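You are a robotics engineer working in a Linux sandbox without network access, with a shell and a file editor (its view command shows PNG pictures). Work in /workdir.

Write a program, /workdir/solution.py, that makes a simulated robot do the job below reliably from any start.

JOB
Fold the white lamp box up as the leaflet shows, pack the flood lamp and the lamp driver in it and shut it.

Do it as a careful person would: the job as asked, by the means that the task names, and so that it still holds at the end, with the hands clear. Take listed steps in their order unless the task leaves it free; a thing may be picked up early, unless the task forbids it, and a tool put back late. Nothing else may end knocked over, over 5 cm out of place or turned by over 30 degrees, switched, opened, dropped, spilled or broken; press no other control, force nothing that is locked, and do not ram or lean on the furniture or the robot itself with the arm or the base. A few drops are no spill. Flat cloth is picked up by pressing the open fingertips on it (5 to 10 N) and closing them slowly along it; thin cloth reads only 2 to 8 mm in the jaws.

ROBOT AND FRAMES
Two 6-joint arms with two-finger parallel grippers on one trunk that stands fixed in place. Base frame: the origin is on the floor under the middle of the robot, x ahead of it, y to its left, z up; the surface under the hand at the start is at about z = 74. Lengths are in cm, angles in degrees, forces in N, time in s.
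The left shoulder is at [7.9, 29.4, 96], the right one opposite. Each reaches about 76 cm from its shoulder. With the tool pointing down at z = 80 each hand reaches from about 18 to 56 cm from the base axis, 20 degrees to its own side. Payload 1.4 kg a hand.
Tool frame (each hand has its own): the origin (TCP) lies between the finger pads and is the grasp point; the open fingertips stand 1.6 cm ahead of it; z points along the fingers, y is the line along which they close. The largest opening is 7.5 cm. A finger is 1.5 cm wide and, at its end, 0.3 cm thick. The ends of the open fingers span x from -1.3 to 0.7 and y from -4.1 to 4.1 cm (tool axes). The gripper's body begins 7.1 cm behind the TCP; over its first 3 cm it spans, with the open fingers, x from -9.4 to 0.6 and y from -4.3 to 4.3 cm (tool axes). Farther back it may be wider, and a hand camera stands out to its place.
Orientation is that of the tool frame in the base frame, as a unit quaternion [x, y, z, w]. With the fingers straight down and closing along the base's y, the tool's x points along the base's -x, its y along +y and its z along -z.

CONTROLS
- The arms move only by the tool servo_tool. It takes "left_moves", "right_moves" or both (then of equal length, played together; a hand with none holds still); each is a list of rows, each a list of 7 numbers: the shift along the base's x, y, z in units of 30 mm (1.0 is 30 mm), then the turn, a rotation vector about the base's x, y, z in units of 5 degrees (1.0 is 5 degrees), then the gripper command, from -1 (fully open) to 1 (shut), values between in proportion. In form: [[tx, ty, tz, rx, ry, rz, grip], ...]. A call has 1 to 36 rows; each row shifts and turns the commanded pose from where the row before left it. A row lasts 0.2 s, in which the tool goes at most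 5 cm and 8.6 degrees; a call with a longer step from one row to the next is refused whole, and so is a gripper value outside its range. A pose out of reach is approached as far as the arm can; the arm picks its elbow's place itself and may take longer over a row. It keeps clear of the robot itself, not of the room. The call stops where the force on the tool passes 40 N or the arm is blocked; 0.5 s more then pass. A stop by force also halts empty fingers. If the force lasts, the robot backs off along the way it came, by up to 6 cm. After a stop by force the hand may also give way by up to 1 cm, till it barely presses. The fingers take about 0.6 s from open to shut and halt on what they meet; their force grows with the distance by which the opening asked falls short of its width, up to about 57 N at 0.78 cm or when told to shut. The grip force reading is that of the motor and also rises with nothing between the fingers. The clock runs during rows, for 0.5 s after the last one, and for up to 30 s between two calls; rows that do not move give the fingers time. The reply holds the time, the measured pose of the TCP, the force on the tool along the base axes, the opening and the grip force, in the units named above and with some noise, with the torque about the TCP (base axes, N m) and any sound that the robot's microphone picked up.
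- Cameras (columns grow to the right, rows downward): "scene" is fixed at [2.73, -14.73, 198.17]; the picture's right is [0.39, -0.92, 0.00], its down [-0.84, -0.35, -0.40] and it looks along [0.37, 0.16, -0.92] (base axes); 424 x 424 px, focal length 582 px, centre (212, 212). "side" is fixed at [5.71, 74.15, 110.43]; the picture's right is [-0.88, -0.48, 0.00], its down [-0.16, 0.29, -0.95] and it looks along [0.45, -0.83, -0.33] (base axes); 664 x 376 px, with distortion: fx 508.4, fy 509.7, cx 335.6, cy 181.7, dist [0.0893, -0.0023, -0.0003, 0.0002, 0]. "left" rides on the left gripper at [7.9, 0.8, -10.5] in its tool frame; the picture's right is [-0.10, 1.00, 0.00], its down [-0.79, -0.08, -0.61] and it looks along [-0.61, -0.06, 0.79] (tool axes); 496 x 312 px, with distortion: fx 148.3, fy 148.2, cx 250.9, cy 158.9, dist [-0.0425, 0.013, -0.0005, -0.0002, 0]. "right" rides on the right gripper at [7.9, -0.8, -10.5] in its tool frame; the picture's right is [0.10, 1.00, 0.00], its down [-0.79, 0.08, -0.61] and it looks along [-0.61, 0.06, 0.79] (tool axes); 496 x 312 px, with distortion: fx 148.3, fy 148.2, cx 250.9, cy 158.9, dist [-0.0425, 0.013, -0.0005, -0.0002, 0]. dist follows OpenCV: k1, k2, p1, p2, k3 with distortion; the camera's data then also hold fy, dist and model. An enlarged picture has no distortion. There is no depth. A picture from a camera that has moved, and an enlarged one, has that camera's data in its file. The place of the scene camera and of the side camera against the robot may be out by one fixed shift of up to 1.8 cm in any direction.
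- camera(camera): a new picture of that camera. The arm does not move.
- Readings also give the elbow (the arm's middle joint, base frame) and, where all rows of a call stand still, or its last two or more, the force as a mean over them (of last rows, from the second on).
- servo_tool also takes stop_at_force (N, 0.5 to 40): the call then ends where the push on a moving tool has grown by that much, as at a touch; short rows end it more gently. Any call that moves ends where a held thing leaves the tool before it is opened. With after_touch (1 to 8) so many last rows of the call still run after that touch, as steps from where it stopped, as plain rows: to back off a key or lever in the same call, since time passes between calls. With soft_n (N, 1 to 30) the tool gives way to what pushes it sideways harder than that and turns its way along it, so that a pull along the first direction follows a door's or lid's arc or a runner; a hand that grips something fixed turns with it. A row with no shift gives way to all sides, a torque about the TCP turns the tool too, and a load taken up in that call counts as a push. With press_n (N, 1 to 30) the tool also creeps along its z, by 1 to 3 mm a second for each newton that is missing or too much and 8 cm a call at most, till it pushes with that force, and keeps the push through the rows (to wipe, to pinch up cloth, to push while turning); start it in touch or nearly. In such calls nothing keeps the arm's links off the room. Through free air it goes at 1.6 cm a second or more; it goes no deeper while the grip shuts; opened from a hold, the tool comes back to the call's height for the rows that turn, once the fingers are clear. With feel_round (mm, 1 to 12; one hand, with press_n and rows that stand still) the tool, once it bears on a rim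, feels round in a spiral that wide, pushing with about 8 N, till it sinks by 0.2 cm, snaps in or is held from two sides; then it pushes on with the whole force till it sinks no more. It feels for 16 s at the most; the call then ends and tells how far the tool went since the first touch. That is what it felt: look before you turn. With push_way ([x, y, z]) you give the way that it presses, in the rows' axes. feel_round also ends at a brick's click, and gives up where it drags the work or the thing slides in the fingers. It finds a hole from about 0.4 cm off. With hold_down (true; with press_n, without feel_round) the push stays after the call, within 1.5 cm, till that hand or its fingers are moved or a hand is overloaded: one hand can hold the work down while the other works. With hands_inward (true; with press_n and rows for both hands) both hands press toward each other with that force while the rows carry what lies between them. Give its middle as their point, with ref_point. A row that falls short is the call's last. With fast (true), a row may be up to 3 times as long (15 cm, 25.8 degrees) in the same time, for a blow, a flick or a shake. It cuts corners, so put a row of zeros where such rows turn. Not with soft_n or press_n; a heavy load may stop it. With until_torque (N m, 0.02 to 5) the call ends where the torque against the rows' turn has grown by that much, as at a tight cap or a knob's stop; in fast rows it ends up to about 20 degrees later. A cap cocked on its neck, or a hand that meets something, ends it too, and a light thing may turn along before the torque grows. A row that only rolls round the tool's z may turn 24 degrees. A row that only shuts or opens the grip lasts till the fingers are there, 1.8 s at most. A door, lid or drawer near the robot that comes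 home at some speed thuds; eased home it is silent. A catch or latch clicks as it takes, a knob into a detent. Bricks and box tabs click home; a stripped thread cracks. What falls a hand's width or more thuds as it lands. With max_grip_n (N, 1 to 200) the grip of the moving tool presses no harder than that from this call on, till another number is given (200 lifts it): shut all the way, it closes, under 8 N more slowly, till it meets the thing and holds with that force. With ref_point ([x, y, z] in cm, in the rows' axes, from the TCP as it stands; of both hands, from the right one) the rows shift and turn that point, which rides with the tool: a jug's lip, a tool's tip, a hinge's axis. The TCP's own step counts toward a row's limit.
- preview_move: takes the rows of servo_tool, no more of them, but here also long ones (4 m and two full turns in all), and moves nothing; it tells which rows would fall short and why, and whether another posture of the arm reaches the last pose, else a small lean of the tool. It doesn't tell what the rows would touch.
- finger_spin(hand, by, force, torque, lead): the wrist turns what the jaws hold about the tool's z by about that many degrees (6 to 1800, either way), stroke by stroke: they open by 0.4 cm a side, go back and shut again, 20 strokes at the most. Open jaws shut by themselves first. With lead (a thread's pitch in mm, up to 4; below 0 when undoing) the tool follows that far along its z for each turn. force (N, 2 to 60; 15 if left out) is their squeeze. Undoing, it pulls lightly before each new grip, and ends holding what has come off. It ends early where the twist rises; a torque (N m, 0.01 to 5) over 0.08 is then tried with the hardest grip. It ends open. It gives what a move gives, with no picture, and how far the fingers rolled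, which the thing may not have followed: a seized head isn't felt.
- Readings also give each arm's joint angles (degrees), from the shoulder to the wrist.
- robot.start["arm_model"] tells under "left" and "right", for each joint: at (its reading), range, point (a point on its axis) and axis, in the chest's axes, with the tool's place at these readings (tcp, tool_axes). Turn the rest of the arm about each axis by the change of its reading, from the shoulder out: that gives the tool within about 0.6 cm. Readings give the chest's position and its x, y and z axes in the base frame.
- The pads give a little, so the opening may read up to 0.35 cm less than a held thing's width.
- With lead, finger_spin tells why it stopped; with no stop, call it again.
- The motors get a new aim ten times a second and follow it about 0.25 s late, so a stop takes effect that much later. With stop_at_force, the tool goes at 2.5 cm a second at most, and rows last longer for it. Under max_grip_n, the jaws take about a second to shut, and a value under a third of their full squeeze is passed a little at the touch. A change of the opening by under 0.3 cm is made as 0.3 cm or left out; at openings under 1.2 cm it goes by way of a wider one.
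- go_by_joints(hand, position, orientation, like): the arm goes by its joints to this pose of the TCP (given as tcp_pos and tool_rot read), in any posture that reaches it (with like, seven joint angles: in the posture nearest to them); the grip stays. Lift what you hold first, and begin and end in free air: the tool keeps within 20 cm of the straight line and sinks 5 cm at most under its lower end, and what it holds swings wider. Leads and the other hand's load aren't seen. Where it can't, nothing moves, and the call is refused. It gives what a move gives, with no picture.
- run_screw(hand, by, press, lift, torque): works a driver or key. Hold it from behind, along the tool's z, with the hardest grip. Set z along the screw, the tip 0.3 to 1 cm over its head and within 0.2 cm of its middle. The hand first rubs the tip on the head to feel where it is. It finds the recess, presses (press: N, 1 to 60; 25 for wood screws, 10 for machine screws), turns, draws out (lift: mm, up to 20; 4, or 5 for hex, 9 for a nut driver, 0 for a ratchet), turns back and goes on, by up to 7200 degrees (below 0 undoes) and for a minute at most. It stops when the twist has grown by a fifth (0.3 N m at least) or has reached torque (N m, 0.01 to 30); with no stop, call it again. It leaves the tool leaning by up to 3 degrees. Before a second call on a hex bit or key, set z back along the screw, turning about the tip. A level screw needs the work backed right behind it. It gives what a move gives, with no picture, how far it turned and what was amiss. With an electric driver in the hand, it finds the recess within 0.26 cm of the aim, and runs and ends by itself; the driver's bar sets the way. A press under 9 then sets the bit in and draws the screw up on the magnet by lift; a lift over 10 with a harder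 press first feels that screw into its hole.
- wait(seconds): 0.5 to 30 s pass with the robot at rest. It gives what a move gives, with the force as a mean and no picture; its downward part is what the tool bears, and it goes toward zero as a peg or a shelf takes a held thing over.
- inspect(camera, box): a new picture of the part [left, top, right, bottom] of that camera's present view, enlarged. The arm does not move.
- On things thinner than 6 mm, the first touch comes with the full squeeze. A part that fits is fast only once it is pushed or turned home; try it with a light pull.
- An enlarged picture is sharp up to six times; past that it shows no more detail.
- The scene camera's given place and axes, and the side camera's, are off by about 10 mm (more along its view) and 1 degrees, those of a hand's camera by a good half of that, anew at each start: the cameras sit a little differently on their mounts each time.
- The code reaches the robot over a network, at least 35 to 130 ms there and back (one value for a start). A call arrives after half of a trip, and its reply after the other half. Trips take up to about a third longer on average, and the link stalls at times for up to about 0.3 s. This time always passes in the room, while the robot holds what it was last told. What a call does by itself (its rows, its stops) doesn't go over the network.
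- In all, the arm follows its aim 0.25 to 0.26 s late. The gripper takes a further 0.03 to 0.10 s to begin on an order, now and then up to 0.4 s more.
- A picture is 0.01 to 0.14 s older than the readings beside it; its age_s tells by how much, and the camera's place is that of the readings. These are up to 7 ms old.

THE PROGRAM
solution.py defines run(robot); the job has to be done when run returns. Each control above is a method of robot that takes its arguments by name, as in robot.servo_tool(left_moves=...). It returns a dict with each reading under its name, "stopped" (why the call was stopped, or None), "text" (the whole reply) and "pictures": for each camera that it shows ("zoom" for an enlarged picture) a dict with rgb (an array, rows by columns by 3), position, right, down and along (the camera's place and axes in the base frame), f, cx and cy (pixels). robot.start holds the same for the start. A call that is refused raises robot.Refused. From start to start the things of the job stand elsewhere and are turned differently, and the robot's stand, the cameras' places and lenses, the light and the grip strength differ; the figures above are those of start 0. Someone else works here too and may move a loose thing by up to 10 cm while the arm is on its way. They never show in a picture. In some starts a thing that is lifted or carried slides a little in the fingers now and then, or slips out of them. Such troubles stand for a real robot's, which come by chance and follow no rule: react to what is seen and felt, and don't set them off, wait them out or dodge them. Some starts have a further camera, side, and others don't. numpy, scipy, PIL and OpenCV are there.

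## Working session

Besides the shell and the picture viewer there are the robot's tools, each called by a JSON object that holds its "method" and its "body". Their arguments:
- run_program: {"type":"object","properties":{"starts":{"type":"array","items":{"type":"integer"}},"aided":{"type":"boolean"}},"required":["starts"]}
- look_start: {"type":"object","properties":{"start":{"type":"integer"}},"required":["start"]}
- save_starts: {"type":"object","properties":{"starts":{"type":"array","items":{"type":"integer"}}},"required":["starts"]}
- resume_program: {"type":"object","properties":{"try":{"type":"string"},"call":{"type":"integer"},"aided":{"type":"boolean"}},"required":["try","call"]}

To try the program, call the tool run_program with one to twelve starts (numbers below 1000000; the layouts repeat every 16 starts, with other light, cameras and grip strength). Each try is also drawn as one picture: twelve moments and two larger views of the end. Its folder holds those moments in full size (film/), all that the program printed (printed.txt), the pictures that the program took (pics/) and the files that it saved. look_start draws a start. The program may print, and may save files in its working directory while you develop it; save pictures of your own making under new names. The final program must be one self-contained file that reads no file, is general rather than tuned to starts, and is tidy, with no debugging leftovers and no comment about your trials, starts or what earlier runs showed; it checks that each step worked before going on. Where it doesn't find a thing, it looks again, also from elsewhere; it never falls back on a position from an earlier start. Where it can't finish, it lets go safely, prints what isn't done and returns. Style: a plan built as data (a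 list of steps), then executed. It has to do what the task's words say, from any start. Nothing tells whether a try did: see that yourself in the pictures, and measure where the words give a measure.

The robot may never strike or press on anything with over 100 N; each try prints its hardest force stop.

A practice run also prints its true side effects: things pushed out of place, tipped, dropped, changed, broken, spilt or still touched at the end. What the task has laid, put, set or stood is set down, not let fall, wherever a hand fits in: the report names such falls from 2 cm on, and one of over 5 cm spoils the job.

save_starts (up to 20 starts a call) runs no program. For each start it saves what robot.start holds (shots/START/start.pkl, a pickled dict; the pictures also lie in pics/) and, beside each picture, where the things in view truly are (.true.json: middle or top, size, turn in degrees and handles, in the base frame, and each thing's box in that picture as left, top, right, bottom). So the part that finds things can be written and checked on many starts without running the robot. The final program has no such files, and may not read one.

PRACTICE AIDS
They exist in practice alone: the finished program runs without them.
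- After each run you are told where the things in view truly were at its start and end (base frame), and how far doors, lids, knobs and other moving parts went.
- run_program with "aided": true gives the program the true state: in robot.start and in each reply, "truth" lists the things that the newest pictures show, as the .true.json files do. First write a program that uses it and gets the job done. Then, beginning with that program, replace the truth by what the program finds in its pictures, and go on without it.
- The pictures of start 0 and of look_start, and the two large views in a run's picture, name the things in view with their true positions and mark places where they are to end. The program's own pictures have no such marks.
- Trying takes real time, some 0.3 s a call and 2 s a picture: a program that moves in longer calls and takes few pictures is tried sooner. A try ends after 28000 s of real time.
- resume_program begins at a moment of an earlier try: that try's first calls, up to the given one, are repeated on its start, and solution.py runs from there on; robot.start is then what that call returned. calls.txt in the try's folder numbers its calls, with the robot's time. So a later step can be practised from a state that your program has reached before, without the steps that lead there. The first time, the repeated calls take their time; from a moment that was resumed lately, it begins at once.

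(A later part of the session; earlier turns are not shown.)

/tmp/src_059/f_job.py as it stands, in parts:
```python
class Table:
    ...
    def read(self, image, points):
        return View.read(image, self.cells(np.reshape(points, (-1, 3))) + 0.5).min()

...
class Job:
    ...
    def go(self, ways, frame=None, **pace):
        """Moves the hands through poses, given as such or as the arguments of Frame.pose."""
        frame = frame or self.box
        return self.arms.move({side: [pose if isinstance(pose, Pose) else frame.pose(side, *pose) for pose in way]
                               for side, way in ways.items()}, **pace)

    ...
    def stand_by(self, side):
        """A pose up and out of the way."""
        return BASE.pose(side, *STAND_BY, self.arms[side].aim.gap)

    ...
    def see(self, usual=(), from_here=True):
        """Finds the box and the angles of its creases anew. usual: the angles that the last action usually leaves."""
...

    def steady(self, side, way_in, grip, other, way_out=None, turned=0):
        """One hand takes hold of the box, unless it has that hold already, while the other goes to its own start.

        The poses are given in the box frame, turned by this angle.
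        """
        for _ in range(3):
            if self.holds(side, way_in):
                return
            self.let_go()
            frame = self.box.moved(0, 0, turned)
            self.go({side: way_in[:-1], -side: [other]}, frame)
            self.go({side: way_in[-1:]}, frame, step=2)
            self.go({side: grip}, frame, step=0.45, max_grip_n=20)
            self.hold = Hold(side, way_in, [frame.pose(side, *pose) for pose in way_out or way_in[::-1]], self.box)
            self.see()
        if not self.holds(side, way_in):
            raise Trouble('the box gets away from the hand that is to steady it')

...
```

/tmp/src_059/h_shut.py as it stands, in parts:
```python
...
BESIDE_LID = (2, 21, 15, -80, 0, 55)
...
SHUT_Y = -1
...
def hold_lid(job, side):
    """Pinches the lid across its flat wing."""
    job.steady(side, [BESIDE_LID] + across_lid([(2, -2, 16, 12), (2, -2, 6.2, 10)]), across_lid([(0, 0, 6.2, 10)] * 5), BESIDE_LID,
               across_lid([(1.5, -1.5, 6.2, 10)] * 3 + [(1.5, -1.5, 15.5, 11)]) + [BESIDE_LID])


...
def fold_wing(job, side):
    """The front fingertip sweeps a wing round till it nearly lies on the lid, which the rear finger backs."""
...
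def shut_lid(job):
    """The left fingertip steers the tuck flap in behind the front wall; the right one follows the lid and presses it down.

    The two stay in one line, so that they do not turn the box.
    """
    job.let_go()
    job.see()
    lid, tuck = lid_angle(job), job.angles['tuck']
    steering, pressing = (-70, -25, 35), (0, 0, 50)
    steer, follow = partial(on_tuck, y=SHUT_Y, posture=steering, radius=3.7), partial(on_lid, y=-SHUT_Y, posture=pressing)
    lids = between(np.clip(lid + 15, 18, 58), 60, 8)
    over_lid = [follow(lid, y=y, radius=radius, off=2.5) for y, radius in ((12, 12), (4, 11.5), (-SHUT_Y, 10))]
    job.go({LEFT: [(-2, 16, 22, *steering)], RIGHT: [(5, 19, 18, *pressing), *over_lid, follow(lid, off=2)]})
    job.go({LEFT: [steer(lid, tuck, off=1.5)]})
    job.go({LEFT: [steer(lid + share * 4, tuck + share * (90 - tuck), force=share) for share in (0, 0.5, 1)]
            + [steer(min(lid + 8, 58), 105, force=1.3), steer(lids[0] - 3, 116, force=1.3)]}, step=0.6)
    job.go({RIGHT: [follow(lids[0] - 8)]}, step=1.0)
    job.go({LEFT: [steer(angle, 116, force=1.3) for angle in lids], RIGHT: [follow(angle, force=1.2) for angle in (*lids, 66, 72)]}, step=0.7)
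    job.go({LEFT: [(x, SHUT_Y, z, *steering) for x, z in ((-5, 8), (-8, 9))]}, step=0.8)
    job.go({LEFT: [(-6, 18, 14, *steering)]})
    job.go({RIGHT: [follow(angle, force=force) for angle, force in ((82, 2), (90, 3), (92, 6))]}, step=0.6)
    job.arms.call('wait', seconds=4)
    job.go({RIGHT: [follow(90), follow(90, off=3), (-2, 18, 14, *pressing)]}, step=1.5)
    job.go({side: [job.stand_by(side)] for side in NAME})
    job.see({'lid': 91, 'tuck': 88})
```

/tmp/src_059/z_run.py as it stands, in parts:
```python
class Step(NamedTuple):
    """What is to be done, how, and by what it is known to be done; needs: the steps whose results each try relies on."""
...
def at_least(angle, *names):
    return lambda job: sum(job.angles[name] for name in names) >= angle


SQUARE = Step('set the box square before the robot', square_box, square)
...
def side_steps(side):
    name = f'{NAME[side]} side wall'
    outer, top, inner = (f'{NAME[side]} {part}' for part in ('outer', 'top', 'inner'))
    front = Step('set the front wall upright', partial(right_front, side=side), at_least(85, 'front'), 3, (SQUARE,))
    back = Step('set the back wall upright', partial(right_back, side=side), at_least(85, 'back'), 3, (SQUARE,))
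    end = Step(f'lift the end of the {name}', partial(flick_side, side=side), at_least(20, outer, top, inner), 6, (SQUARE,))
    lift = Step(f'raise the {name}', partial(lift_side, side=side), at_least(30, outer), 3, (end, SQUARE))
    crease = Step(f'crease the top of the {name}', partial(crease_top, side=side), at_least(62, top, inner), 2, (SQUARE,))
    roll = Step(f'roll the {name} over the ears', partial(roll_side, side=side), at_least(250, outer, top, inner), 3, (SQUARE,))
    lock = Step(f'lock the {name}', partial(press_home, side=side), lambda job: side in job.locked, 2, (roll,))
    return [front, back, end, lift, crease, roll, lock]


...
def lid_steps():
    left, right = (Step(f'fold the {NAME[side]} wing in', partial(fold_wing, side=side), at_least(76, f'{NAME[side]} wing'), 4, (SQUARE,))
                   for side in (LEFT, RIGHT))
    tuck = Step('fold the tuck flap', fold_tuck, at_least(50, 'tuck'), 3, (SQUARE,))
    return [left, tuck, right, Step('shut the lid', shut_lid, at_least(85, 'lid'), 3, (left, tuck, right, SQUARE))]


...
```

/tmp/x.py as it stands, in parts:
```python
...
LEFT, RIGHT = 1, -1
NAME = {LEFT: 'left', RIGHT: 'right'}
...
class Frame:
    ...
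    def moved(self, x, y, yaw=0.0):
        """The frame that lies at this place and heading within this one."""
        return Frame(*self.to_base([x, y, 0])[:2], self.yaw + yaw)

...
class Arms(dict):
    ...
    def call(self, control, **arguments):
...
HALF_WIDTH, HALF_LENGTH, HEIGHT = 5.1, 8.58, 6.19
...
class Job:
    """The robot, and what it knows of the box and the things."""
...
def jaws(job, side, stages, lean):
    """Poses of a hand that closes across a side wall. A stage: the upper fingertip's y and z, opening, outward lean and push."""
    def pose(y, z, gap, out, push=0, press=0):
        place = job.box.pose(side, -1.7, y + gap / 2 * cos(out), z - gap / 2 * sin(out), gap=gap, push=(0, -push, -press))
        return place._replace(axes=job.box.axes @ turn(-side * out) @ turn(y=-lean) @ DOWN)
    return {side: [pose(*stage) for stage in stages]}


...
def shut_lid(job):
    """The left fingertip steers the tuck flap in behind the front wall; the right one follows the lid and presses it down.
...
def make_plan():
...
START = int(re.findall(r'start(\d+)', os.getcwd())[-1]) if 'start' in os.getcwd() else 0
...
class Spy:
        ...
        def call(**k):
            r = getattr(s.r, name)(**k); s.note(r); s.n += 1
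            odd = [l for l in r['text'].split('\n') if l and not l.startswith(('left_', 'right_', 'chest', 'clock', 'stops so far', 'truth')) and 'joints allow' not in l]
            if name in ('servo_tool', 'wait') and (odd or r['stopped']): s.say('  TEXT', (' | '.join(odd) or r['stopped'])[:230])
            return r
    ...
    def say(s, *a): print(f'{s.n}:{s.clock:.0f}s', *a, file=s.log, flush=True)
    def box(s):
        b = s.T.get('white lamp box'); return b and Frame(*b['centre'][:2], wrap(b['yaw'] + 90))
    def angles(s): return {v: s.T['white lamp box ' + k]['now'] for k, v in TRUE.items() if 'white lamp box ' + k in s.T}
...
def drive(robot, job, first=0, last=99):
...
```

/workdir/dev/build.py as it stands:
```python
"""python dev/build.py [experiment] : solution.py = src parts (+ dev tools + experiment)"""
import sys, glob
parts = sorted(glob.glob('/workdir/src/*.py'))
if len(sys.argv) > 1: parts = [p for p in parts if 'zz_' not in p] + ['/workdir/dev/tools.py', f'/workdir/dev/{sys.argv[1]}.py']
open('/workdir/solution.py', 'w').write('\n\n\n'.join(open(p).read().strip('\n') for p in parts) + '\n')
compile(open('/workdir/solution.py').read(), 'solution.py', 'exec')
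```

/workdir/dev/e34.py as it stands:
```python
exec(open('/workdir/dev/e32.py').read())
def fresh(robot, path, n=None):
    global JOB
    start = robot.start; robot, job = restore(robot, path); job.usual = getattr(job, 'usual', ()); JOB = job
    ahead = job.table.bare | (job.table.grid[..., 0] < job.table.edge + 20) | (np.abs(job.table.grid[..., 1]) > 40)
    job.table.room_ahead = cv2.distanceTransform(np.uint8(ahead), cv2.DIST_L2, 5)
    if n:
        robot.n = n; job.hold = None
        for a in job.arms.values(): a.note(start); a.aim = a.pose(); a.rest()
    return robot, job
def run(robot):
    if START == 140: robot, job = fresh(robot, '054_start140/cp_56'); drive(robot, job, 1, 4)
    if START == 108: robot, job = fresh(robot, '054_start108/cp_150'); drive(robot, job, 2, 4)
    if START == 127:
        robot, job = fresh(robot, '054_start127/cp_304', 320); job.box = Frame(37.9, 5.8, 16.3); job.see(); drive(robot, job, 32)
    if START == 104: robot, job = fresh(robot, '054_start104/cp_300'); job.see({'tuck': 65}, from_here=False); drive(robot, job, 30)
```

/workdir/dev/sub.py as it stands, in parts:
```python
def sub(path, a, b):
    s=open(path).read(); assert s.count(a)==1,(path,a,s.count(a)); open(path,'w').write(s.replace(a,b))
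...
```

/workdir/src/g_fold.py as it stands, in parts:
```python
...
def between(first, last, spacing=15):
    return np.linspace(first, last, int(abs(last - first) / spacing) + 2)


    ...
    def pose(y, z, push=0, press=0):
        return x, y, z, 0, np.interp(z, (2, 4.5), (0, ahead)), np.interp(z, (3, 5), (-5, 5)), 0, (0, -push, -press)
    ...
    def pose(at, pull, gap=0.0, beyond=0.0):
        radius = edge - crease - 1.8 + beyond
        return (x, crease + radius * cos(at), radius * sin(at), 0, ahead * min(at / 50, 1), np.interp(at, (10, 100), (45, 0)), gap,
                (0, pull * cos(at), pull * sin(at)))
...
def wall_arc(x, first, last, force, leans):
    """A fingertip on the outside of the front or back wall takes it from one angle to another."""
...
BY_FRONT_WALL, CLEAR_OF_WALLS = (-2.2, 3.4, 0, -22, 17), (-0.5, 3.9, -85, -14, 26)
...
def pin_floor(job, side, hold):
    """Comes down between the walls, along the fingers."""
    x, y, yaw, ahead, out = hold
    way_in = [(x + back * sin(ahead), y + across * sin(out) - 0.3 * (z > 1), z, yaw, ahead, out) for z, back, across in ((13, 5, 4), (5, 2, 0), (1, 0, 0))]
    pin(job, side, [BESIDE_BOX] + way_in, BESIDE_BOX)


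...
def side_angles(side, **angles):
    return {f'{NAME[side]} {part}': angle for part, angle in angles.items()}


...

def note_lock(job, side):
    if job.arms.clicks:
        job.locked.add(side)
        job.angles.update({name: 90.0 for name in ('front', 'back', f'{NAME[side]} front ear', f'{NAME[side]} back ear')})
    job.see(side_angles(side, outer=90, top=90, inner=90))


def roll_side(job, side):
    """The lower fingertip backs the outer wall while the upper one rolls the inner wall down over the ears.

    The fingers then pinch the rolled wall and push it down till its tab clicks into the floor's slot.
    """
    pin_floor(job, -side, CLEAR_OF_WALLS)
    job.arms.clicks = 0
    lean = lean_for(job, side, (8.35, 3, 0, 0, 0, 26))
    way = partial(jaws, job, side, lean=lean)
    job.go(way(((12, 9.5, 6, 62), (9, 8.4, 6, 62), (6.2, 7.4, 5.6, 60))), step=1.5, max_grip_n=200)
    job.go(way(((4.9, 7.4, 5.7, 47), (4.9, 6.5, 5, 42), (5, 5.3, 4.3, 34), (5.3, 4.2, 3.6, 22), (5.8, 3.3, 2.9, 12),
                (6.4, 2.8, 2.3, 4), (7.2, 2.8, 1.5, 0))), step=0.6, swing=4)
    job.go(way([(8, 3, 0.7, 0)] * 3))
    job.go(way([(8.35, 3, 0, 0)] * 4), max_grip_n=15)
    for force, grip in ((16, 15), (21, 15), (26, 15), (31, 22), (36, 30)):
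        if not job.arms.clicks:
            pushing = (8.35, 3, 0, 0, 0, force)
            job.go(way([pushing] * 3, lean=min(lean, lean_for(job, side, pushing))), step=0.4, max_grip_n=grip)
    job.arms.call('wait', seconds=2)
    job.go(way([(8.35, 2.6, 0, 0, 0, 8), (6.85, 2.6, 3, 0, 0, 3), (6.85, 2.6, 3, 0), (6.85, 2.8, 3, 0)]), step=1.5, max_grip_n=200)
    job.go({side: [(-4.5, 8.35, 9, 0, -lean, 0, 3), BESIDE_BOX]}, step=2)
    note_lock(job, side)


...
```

```bash
cd /workdir; cat > /tmp/ed.py <<'EOF'
exec(open('dev/sub.py').read())
sub('src/f_job.py', "def steady(self, side, way_in, grip, other, way_out=None, turned=0):", "def steady(self, side, way_in, grip, other, way_out=None, turned=0, look=True):")
sub('src/f_job.py', """way_in[::-1]], self.box)
            self.see()
""", """way_in[::-1]], self.box)
            if look:
                self.see()
""")
sub('src/h_shut.py', '''    """Pinches the lid across its flat wing."""''', '''    """Pinches the lid across its flat wing. From there the cameras see the lid edge on, which tells little."""''')
sub('src/h_shut.py', "[(1.5, -1.5, 15.5, 11)]) + [BESIDE_LID])", "[(1.5, -1.5, 15.5, 11)]) + [BESIDE_LID], look=False)")
sub('src/z_run.py', "at_least(76, f'{NAME[side]} wing')", "at_least(80, f'{NAME[side]} wing')")
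sub('src/z_run.py', """    roll = Step(f'roll the {name} over the ears', partial(roll_side, side=side), at_least(250, outer, top, inner), 3, (SQUARE,))
""", """    stand = Step(f'stand the {name} up', partial(stand_side, side=side), at_least(38, outer), 2, (SQUARE,))
    roll = Step(f'roll the {name} over the ears', partial(roll_side, side=side), at_least(250, outer, top, inner), 4, (stand, SQUARE))
""")
sub('src/g_fold.py', '''def note_lock(job, side):''', '''def stand_side(job, side):
    """A fingertip on the outside of an outer wall that has sunk takes it upright again."""
    pin_floor(job, -side, CLEAR_OF_WALLS)
    frame, x, leans = job.box.moved(0, side * (HALF_LENGTH - HALF_WIDTH), 0), -2.5, (50, 60, 60)
    clear = [(x, 19, 12, 0, 0, 40), (x, 16, 4, 0, 0, 48)]
    job.go({side: clear + [(x, 13.2, 0.7, 0, 0, 50)] + wall_arc(x, 13, 92, 2, leans)}, frame, step=2)
    job.arms.call('wait', seconds=4)
    job.go({side: wall_arc(x, 92, 30, 0, leans) + clear[::-1]}, frame, step=2)
    job.see(side_angles(side, outer=48))


def note_lock(job, side):''')
sub('src/g_fold.py', """    job.go(way(((12, 9.5, 6, 62), (9, 8.4, 6, 62), (6.2, 7.4, 5.6, 60))), step=1.5, max_grip_n=200)
""", """    job.go(way([(13.2, 10.3, 6, 62)] * 3), step=2, max_grip_n=200)
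    job.go(way(((12.6, 9.2, 6, 62), (9, 8.4, 6, 62), (6.2, 7.4, 5.6, 60))), step=1.5)
""")
sub('src/h_shut.py', """    job.go({LEFT: [(x, SHUT_Y, z, *steering) for x, z in ((-5, 8), (-8, 9))]}, step=0.8)
    job.go({LEFT: [(-6, 18, 14, *steering)]})
    job.go({RIGHT: [follow(angle, force=force) for angle, force in ((82, 2), (90, 3), (92, 6))]}, step=0.6)
    job.arms.call('wait', seconds=4)
    job.go({RIGHT: [follow(90), follow(90, off=3), (-2, 18, 14, *pressing)]}, step=1.5)
    job.go({side: [job.stand_by(side)] for side in NAME})
    job.see({'lid': 91, 'tuck': 88})""", """    caught = np.linalg.norm(job.arms[RIGHT].pose().tip - job.arms[RIGHT].aim.tip) > 2.5
    job.go({LEFT: [(x, SHUT_Y, z, *steering) for x, z in ((-5, 8), (-8, 9))]}, step=0.8)
    job.go({LEFT: [(-6, 18, 14, *steering)]})
    if caught:
        job.go({RIGHT: [follow(angle) for angle in between(60, lid + 15)] + way_in[::-1]}, step=2)
    else:
        job.go({RIGHT: [follow(angle, force=force) for angle, force in ((82, 2), (90, 3), (92, 6))]}, step=0.6)
        job.arms.call('wait', seconds=4)
        job.go({RIGHT: [follow(90), follow(90, off=3), (-2, 18, 14, *pressing)]}, step=1.5)
    job.go({side: [job.stand_by(side)] for side in NAME})
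    job.see({} if caught else {'lid': 91, 'tuck': 88})
    if caught:
        fold_wing(job, min(NAME, key=lambda side: job.angles[f'{NAME[side]} wing']))""")
sub('src/h_shut.py', """    over_lid = [follow(lid, y=y, radius=radius, off=2.5) for y, radius in ((12, 12), (4, 11.5), (-SHUT_Y, 10))]
    job.go({LEFT: [(-2, 16, 22, *steering)], RIGHT: [(5, 19, 18, *pressing), *over_lid, follow(lid, off=2)]})
""", """    over_lid = [follow(lid, y=y, radius=radius, off=2.5) for y, radius in ((12, 12), (4, 11.5), (-SHUT_Y, 10))]
    way_in = [(5, 19, 18, *pressing), *over_lid, follow(lid, off=2)]
    job.go({LEFT: [(-2, 16, 22, *steering)], RIGHT: way_in})
""")
sub('src/h_shut.py', """    The two stay in one line, so that they do not turn the box.
""", """    The two stay in one line, so that they do not turn the box. A lid that holds the finger back has caught on a wing.
""")
EOF
python /tmp/ed.py; python dev/lg.py 060_start300 290 360 | cut -c1-240; ls runs/060_start300/cp_* runs/060_start205/cp_*
```

```text
290:522s l[-6.1 24.5 15.9] r[-6.3 -23.3 16. ] box 39.7 -0.3 0 t0 front=89 back=90 lfe=89 lbe=90 lo=90 lt=90 li=89 rfe=89 rbe=90 ro=90 rt=94 ri=86
292:522s SAW (38.3,-0.4,-0.4) err -0.8 0.0 -0.3 tuck+16 lw+6 rw+5 0.000/0.53! 0.006/0.71 
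293:529s r[5. -16.2 11.7] l[1.9 20.7 15.1] 
294:531s r[5.2 -6.1 10.2] 
295:535s r[5.5 -6.1 10.1] 
297:535s SAW (38.5,0.8,-1.1) err -0.6 1.2 -1.0 tuck+16 lw+5 rw+5 0.000/0.53 
298:538s l[7.6 15.4 10.2] box 39.7 -0.3 -1 t0 
299:539s l[7.4 11.1 9.9] 
300:545s l[5.1 5. 9.7]F[-1 3 0] lw=145
301:549s l[2.1 20.9 15.3] lw=79
302:552s l[-3.2 21.6 13.9] 
304:552s SAW (38.6,-0.2,-1.0) err -0.5 0.1 0.2 tuck+15 rw+5 0.002/0.74 
304:552s DO 30 fold the tuck flap 
305:556s l[6.7 1.9 19.8]e[-0.2 -0.1 -0.5] box 39.7 -0.2 -1 t0 
306:560s l[2.2 2.2 14.4]e[0.8 0.2 0.1]F[-3 2 2] tuck=121
307:563s l[0.1 17.2 22. ] tuck=63
309:563s SAW (38.6,-0.1,-1.1) err -0.5 0.2 0.1 0.003/0.75 
309:563s DO 31 fold the right wing in 
310:568s r[2.3 -21.1 15.2] 
311:571s l[-5.2 6.2 8.9] r[2.1 -21.1 15. ] 
312:573s l[-5.1 4.2 4.4] 
313:576s l[-4.8 4. 4.4]F[0 2 3] box 39.7 -0.2 0 t0 
315:576s SAW (38.7,-0.3,-0.8) err -0.4 0.1 -0.7 0.001/0.66 
316:578s r[7.4 -15.7 9.9]e[-0.2 -0.2 -0.6] 
317:580s r[7.4 -11.1 9.7] 
318:586s r[4.8 -4.7 10. ] rw=163
319:590s r[2.1 -20.9 15.3] 
320:593s r[-3. -21.4 13.8] 
322:593s SAW (38.8,-0.2,-1.1) err -0.3 0.1 -1.0 rw-77 0.001/0.74 
322:593s CP after 31 
322:593s DO 32 shut the lid 
323:598s l[-5.2 19.5 15.2] rw=90
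325:598s SAW (38.8,0.1,-0.7) err -0.3 0.4 -0.5 0.000/0.77 
326:602s l[-1.6 16. 21.9] r[7.1 -0.9 13.5] 
327:603s l[2.5 -1.4 19.8] 
328:607s l[0.5 -1.1 14.5]e[1.1 -0.1 0.7] tuck=113 lid=10
329:608s r[4.6 -1.1 13.6]F[3 0 -1] 
330:612s l[-3.4 -1.3 8.3]e[0.9 -0.3 0.7] r[2.1 -0.4 11.6]e[4. 0.5 2.5]F[4 -2 6] box 39.6 -0.2 0 t5 lt=97 li=83 tuck=121 lid=24
331:614s l[-8.1 -0.6 8.6] box 39.5 -0.2 0 t9 tuck=70
332:616s l[-5.8 18.3 13.7] 
333:618s r[-1.1 -1.8 5.2]e[1.3 -0.8 -1.3] box 33.3 0.2 -9 t0 tuck=68 lid=11
335:626s r[-1.7 -18. 14. ] box 32.4 0.5 -13 t0 
336:629s l[-7.1 23.9 16. ] r[-6.7 -24.2 16. ] 
338:629s SAW (31.2,0.4,-14.7) err -0.6 0.0 -1.6 0.001/0.76 
338:629s DO 32 set the box square before the robot 
339:636s r[-5.6 -3.5 7.8]e[-0.4 -0.7 -0.2] l[-6. 33.4 16. ] tuck=70 lid=9
340:639s r[-5.2 -2.6 3.9]F[2 1 3] box 32.7 0.0 -17 t10 front=87 lt=95
341:643s r[5.1 -2.1 9. ] box 40.8 -0.1 1 t0 front=89 tuck=64
342:646s r[6.8 -15.3 12.8] l[-5. 23.2 15.7] 
344:646s SAW (39.7,-0.2,0.7) err -0.5 -0.0 -0.1 0.000/0.71 
344:646s DO 32 shut the lid 
346:646s SAW (39.7,-0.2,0.8) err -0.5 -0.0 -0.1 0.000/0.71 
347:652s l[-1.7 15.9 22.1] r[5.9 -1. 13.6]e[-0.3 0. -0.5] 
348:653s l[0.7 -1.6 19.4]e[0.2 -0.6 0.3] 
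349:657s l[-0.5 -1.1 13.7]e[0.9 -0.1 0.7]F[0 2 3] tuck=112 lid=19
350:658s r[3.4 -1.2 13.6] 
351:662s l[-3.3 -1.4 8.3]e[0.9 -0.4 0.7] r[2.1 -0.5 11.7]e[3.9 0.6 2.7]F[6 -1 7] box 40.7 -0.1 2 t6 lt=98 lw=77 tuck=121 lid=24
352:663s l[-8.4 -0.7 8.5]e[-0.4 0.3 -0.5] box 40.6 -0.1 2 t9 tuck=71
353:665s l[-6. 18.1 13.9] box 40.5 -0.1 2 t9 
354:667s r[-1.4 -2.1 4.8]e[1. -1.1 -1.7] box 34.2 0.3 -13 t0 lt=96 lid=10
356:675s r[-1.9 -18.1 14.1] box 33.5 0.6 -15 t0 
357:678s l[-7.2 24.5 15.8] r[-8.1 -23.5 15.9] 
359:678s SAW (32.6,0.4,-14.9) err -0.3 -0.1 0.2 0.000/0.79 
359:678s DO 32 set the box square before the robot 
360:685s r[-5.5 -3.5 7.4]e[-0.4 -0.7 -0.6] l[-7.6 33.2 16. ] lid=8
runs/060_start205/cp_102.pkl
runs/060_start205/cp_133.pkl
runs/060_start205/cp_183.pkl
runs/060_start205/cp_226.pkl
runs/060_start205/cp_268.pkl
runs/060_start205/cp_298.pkl
runs/060_start205/cp_54.pkl
runs/060_start300/cp_114.pkl
runs/060_start300/cp_145.pkl
runs/060_start300/cp_195.pkl
runs/060_start300/cp_240.pkl
runs/060_start300/cp_283.pkl
runs/060_start300/cp_322.pkl
runs/060_start300/cp_386.pkl
runs/060_start300/cp_65.pkl
```

```bash
cd /workdir; cat > dev/e35.py <<'EOF'
exec(open('/workdir/dev/e34.py').read())
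DONE = set()
_roll = roll_side
def roll_side(job, side):
    if START == 205 and side not in DONE:
        DONE.add(side); job.robot.say('SABOTAGE')
        job.go(jaws(job, side, ((13.2, 7, 0, 62), (12, 3, 0, 62), (12, 2.4 if side == RIGHT else 3, 0, 62), (13, 9, 0, 62), (13.2, 10.3, 6, 62)), 20), step=1.5)
    _roll(job, side)
def run(robot):
    if START == 300: robot, job = fresh(robot, '060_start300/cp_322'); shut = make_plan()[32]; job.angles['left wing'] = 81; _see2 = Job.see; robot.say('DO direct'); shut_lid(job); drive(robot, job, 32)
    if START == 205: robot, job = fresh(robot, '060_start205/cp_133'); drive(robot, job, 13, 27)
EOF
python dev/build.py e35
```

```text
(no output)
```

{"method": "resume_program", "body": {"try": "060_start300", "call": 322, "aided": true}}

```text
start 300: the program ran to its end; ended at 698 s after 52 calls; force stops 1, the hardest at 40 N; side effects: none; picture: runs/066_start300/film.png
truly, at the start (base frame, cm): white lamp box middle [27.2, -3.7, 74.1], turned -135.0 degrees; flood lamp middle [20.9, 25.4, 75.2], turned -16.0 degrees; white lamp box inside top [27.5, -4.0, 74.2], turned -135.0 degrees; lamp driver middle [24.5, -43.1, 74.9], turned 148.0 degrees; white lamp box left front ear middle [28.9, 9.5, 74.1], turned to -0.0 degrees (shut 90.0, open 0.0); white lamp box left outer wall middle [35.4, 4.6, 74.1], turned to -0.0 degrees (shut 90.0, open 0.0); white lamp box left wall top middle [37.8, 7.0, 74.1], turned to -0.0 degrees (shut 90.0, open 0.0); white lamp box left inner wall middle [40.1, 9.3, 74.1], turned to -0.0 degrees (shut 90.0, open 0.0); white lamp box left back ear middle [40.4, -1.8, 74.1], turned to 0.0 degrees (shut 90.0, open 0.0); white lamp box front wall middle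 [21.4, 2.0, 74.1], turned to 0.0 degrees (shut 90.0, open 0.0); white lamp box right lid wing middle [31.8, -22.3, 74.1], turned to 0.0 degrees (shut 90.0, open 0.0); white lamp box back wall middle [33.1, -9.5, 74.1], turned to -0.0 degrees (shut 90.0, open 0.0); white lamp box right back ear middle [25.5, -16.9, 74.1], turned to 0.0 degrees (shut 90.0, open 0.0); white lamp box lid middle [38.8, -15.1, 74.1], turned to -0.0 degrees (shut 90.0, open 0.0); white lamp box left lid wing middle [45.9, -8.0, 74.1], turned to 0.0 degrees (shut 90.0, open 0.0); white lamp box tuck flap middle [44.3, -20.6, 74.1], turned to -0.0 degrees (shut 90.0, open 0.0)
truly, at the end (base frame, cm): white lamp box middle [36.6, 2.8, 74.1], turned -123.0 degrees; flood lamp middle [37.2, 5.5, 75.4], turned -37.0 degrees; white lamp box inside top [36.9, 2.6, 74.2], turned -123.0 degrees; lamp driver middle [33.5, 0.8, 75.1], turned 150.0 degrees; white lamp box tuck flap middle [34.6, 4.1, 89.3], turned to 61.7 degrees (shut 90.0, open 0.0); white lamp box left lid wing middle [41.3, 9.0, 83.8], turned to 89.3 degrees (shut 90.0, open 0.0); white lamp box right lid wing middle [32.8, -4.0, 83.8], turned to 89.3 degrees (shut 90.0, open 0.0); white lamp box left wall top middle [41.2, 9.8, 80.3], turned to 95.5 degrees (shut 90.0, open 0.0); white lamp box right wall top middle [32.0, -4.2, 80.3], turned to 93.3 degrees (shut 90.0, open 0.0); white lamp box lid middle [38.8, 1.3, 84.8], turned to 25.6 degrees (shut 90.0, open 0.0); white lamp box left front ear middle [38.7, 11.4, 77.0], turned to 89.5 degrees (shut 90.0, open 0.0); white lamp box right back ear middle [34.3, -5.7, 77.0], turned to 89.5 degrees (shut 90.0, open 0.0); white lamp box front wall middle [32.3, 5.6, 77.2],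 turned to 89.5 degrees (shut 90.0, open 0.0); white lamp box left outer wall middle [41.3, 10.0, 77.2], turned to 89.6 degrees (shut 90.0, open 0.0); white lamp box left inner wall middle [41.0, 9.6, 77.2], turned to 83.8 degrees (shut 90.0, open 0.0); white lamp box right outer wall middle [31.8, -4.4, 77.2], turned to 89.6 degrees (shut 90.0, open 0.0)
truly, parts that move: white lamp box left front ear turns from 90 (shut) to 0 (open) degrees: -0 at the start, -22.8 to 166.5 on the way, 89.5 at the end; white lamp box left outer wall turns from 90 (shut) to 0 (open) degrees: -0 at the start, -0 to 90.5 on the way, 89.6 at the end; white lamp box left wall top turns from 90 (shut) to 0 (open) degrees: -0 at the start, -0 to 97.3 on the way, 95.5 at the end; white lamp box left inner wall turns from 90 (shut) to 0 (open) degrees: -0 at the start, -0 to 110.2 on the way, 83.8 at the end; white lamp box left back ear turns from 90 (shut) to 0 (open) degrees: 0 at the start, -29.8 to 167.6 on the way, 89.5 at the end; white lamp box front wall turns from 90 (shut) to 0 (open) degrees: 0 at the start, 0 to 150.8 on the way, 89.5 at the end; white lamp box right lid wing turns from 90 (shut) to 0 (open) degrees: 0 at the start, 0 to 163.4 on the way, 89.3 at the end; white lamp box back wall turns from 90 (shut) to 0 (open) degrees: -0 at the start, -0 to 153.5 on the way, 91.2 at the end
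```

{"method": "resume_program", "body": {"try": "060_start205", "call": 133, "aided": true}}

```text
start 205: the program ran to its end; ended at 453 s after 97 calls; force stops 1, the hardest at 40 N; side effects: sales box is still touched; picture: runs/067_start205/film.png
truly, at the start (base frame, cm): white lamp box middle [43.1, -17.1, 74.1], turned -166.0 degrees; flood lamp middle [36.1, 21.7, 75.2], turned 57.0 degrees; white lamp box inside top [43.2, -17.5, 74.2], turned -166.0 degrees; lamp driver middle [56.2, -45.1, 74.9], turned -107.0 degrees; white lamp box right outer wall middle [31.8, -19.9, 74.1], turned to -0.0 degrees (shut 90.0, open 0.0); white lamp box right wall top middle [28.6, -20.7, 74.1], turned to -0.0 degrees (shut 90.0, open 0.0); white lamp box right back ear middle [34.8, -27.4, 74.1], turned to 0.0 degrees (shut 90.0, open 0.0); white lamp box right inner wall middle [25.4, -21.5, 74.1], turned to -0.0 degrees (shut 90.0, open 0.0); white lamp box right front ear middle [30.9, -11.8, 74.1], turned to -0.0 degrees (shut 90.0, open 0.0); white lamp box right lid wing middle [37.3, -35.4, 74.1], turned to 0.0 degrees (shut 90.0, open 0.0); white lamp box back wall middle [45.1, -25.1, 74.1], turned to -0.0 degrees (shut 90.0, open 0.0); white lamp box front wall middle [41.2, -9.2, 74.1], turned to 0.0 degrees (shut 90.0, open 0.0); white lamp box lid middle [47.1, -32.9, 74.1], turned to -0.0 degrees (shut 90.0, open 0.0); white lamp box left front ear middle [51.5, -6.8, 74.1], turned to -0.0 degrees (shut 90.0, open 0.0); white lamp box tuck flap middle [48.9, -40.4, 74.1], turned to -0.0 degrees (shut 90.0, open 0.0); white lamp box left back ear middle [55.3, -22.3, 74.1], turned to 0.0 degrees (shut 90.0, open 0.0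)
truly, at the end (base frame, cm): white lamp box middle [40.7, -1.5, 74.1], turned -91.0 degrees; flood lamp middle [41.9, 32.5, 75.2], turned 91.0 degrees; white lamp box inside top [41.1, -1.6, 74.2], turned -91.0 degrees; lamp driver middle [36.9, -47.6, 74.9], turned 178.0 degrees; white lamp box right inner wall middle [40.6, -9.6, 77.3], turned to 90.1 degrees (shut 90.0, open 0.0); white lamp box right outer wall middle [40.6, -10.2, 77.2], turned to 89.6 degrees (shut 90.0, open 0.0); white lamp box right front ear middle [37.7, -9.9, 77.1], turned to 89.4 degrees (shut 90.0, open 0.0); white lamp box right back ear middle [43.5, -9.9, 77.1], turned to 89.4 degrees (shut 90.0, open 0.0); white lamp box right wall top middle [40.6, -9.9, 80.3], turned to 89.2 degrees (shut 90.0, open 0.0); white lamp box front wall middle [35.6, -1.5, 77.2], turned to 89.2 degrees (shut 90.0, open 0.0); white lamp box back wall middle [45.8, -1.6, 77.2], turned to 89.3 degrees (shut 90.0, open 0.0); white lamp box lid middle [46.0, -1.6, 85.3], turned to -0.9 degrees (shut 90.0, open 0.0); white lamp box right lid wing middle [45.9, -11.7, 85.4], turned to 0.1 degrees (shut 90.0, open 0.0); white lamp box left inner wall middle [40.8, 6.5, 77.2], turned to 86.1 degrees (shut 90.0, open 0.0); white lamp box left front ear middle [37.9, 6.9, 77.1], turned to 89.4 degrees (shut 90.0, open 0.0); white lamp box left outer wall middle [40.8, 7.1, 77.2], turned to 89.6 degrees (shut 90.0, open 0.0)
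truly, parts that move: white lamp box right outer wall turns from 90 (shut) to 0 (open) degrees: -0 at the start, -0.1 to 91.2 on the way, 89.6 at the end; white lamp box right wall top turns from 90 (shut) to 0 (open) degrees: -0 at the start, -0.1 to 91 on the way, 89.2 at the end; white lamp box right back ear turns from 90 (shut) to 0 (open) degrees: 0 at the start, -28.9 to 152.9 on the way, 89.4 at the end; white lamp box right inner wall turns from 90 (shut) to 0 (open) degrees: -0 at the start, -0 to 105.4 on the way, 90.1 at the end; white lamp box right front ear turns from 90 (shut) to 0 (open) degrees: -0 at the start, -27.8 to 168.2 on the way, 89.4 at the end; white lamp box right lid wing turns from 90 (shut) to 0 (open) degrees: 0 at the start, 0 to 0.1 on the way, 0.1 at the end; white lamp box back wall turns from 90 (shut) to 0 (open) degrees: -0 at the start, -0 to 153.3 on the way, 89.3 at the end; white lamp box front wall turns from 90 (shut) to 0 (open) degrees: 0 at the start, 0 to 153.3 on the way, 89.2 at the end
```

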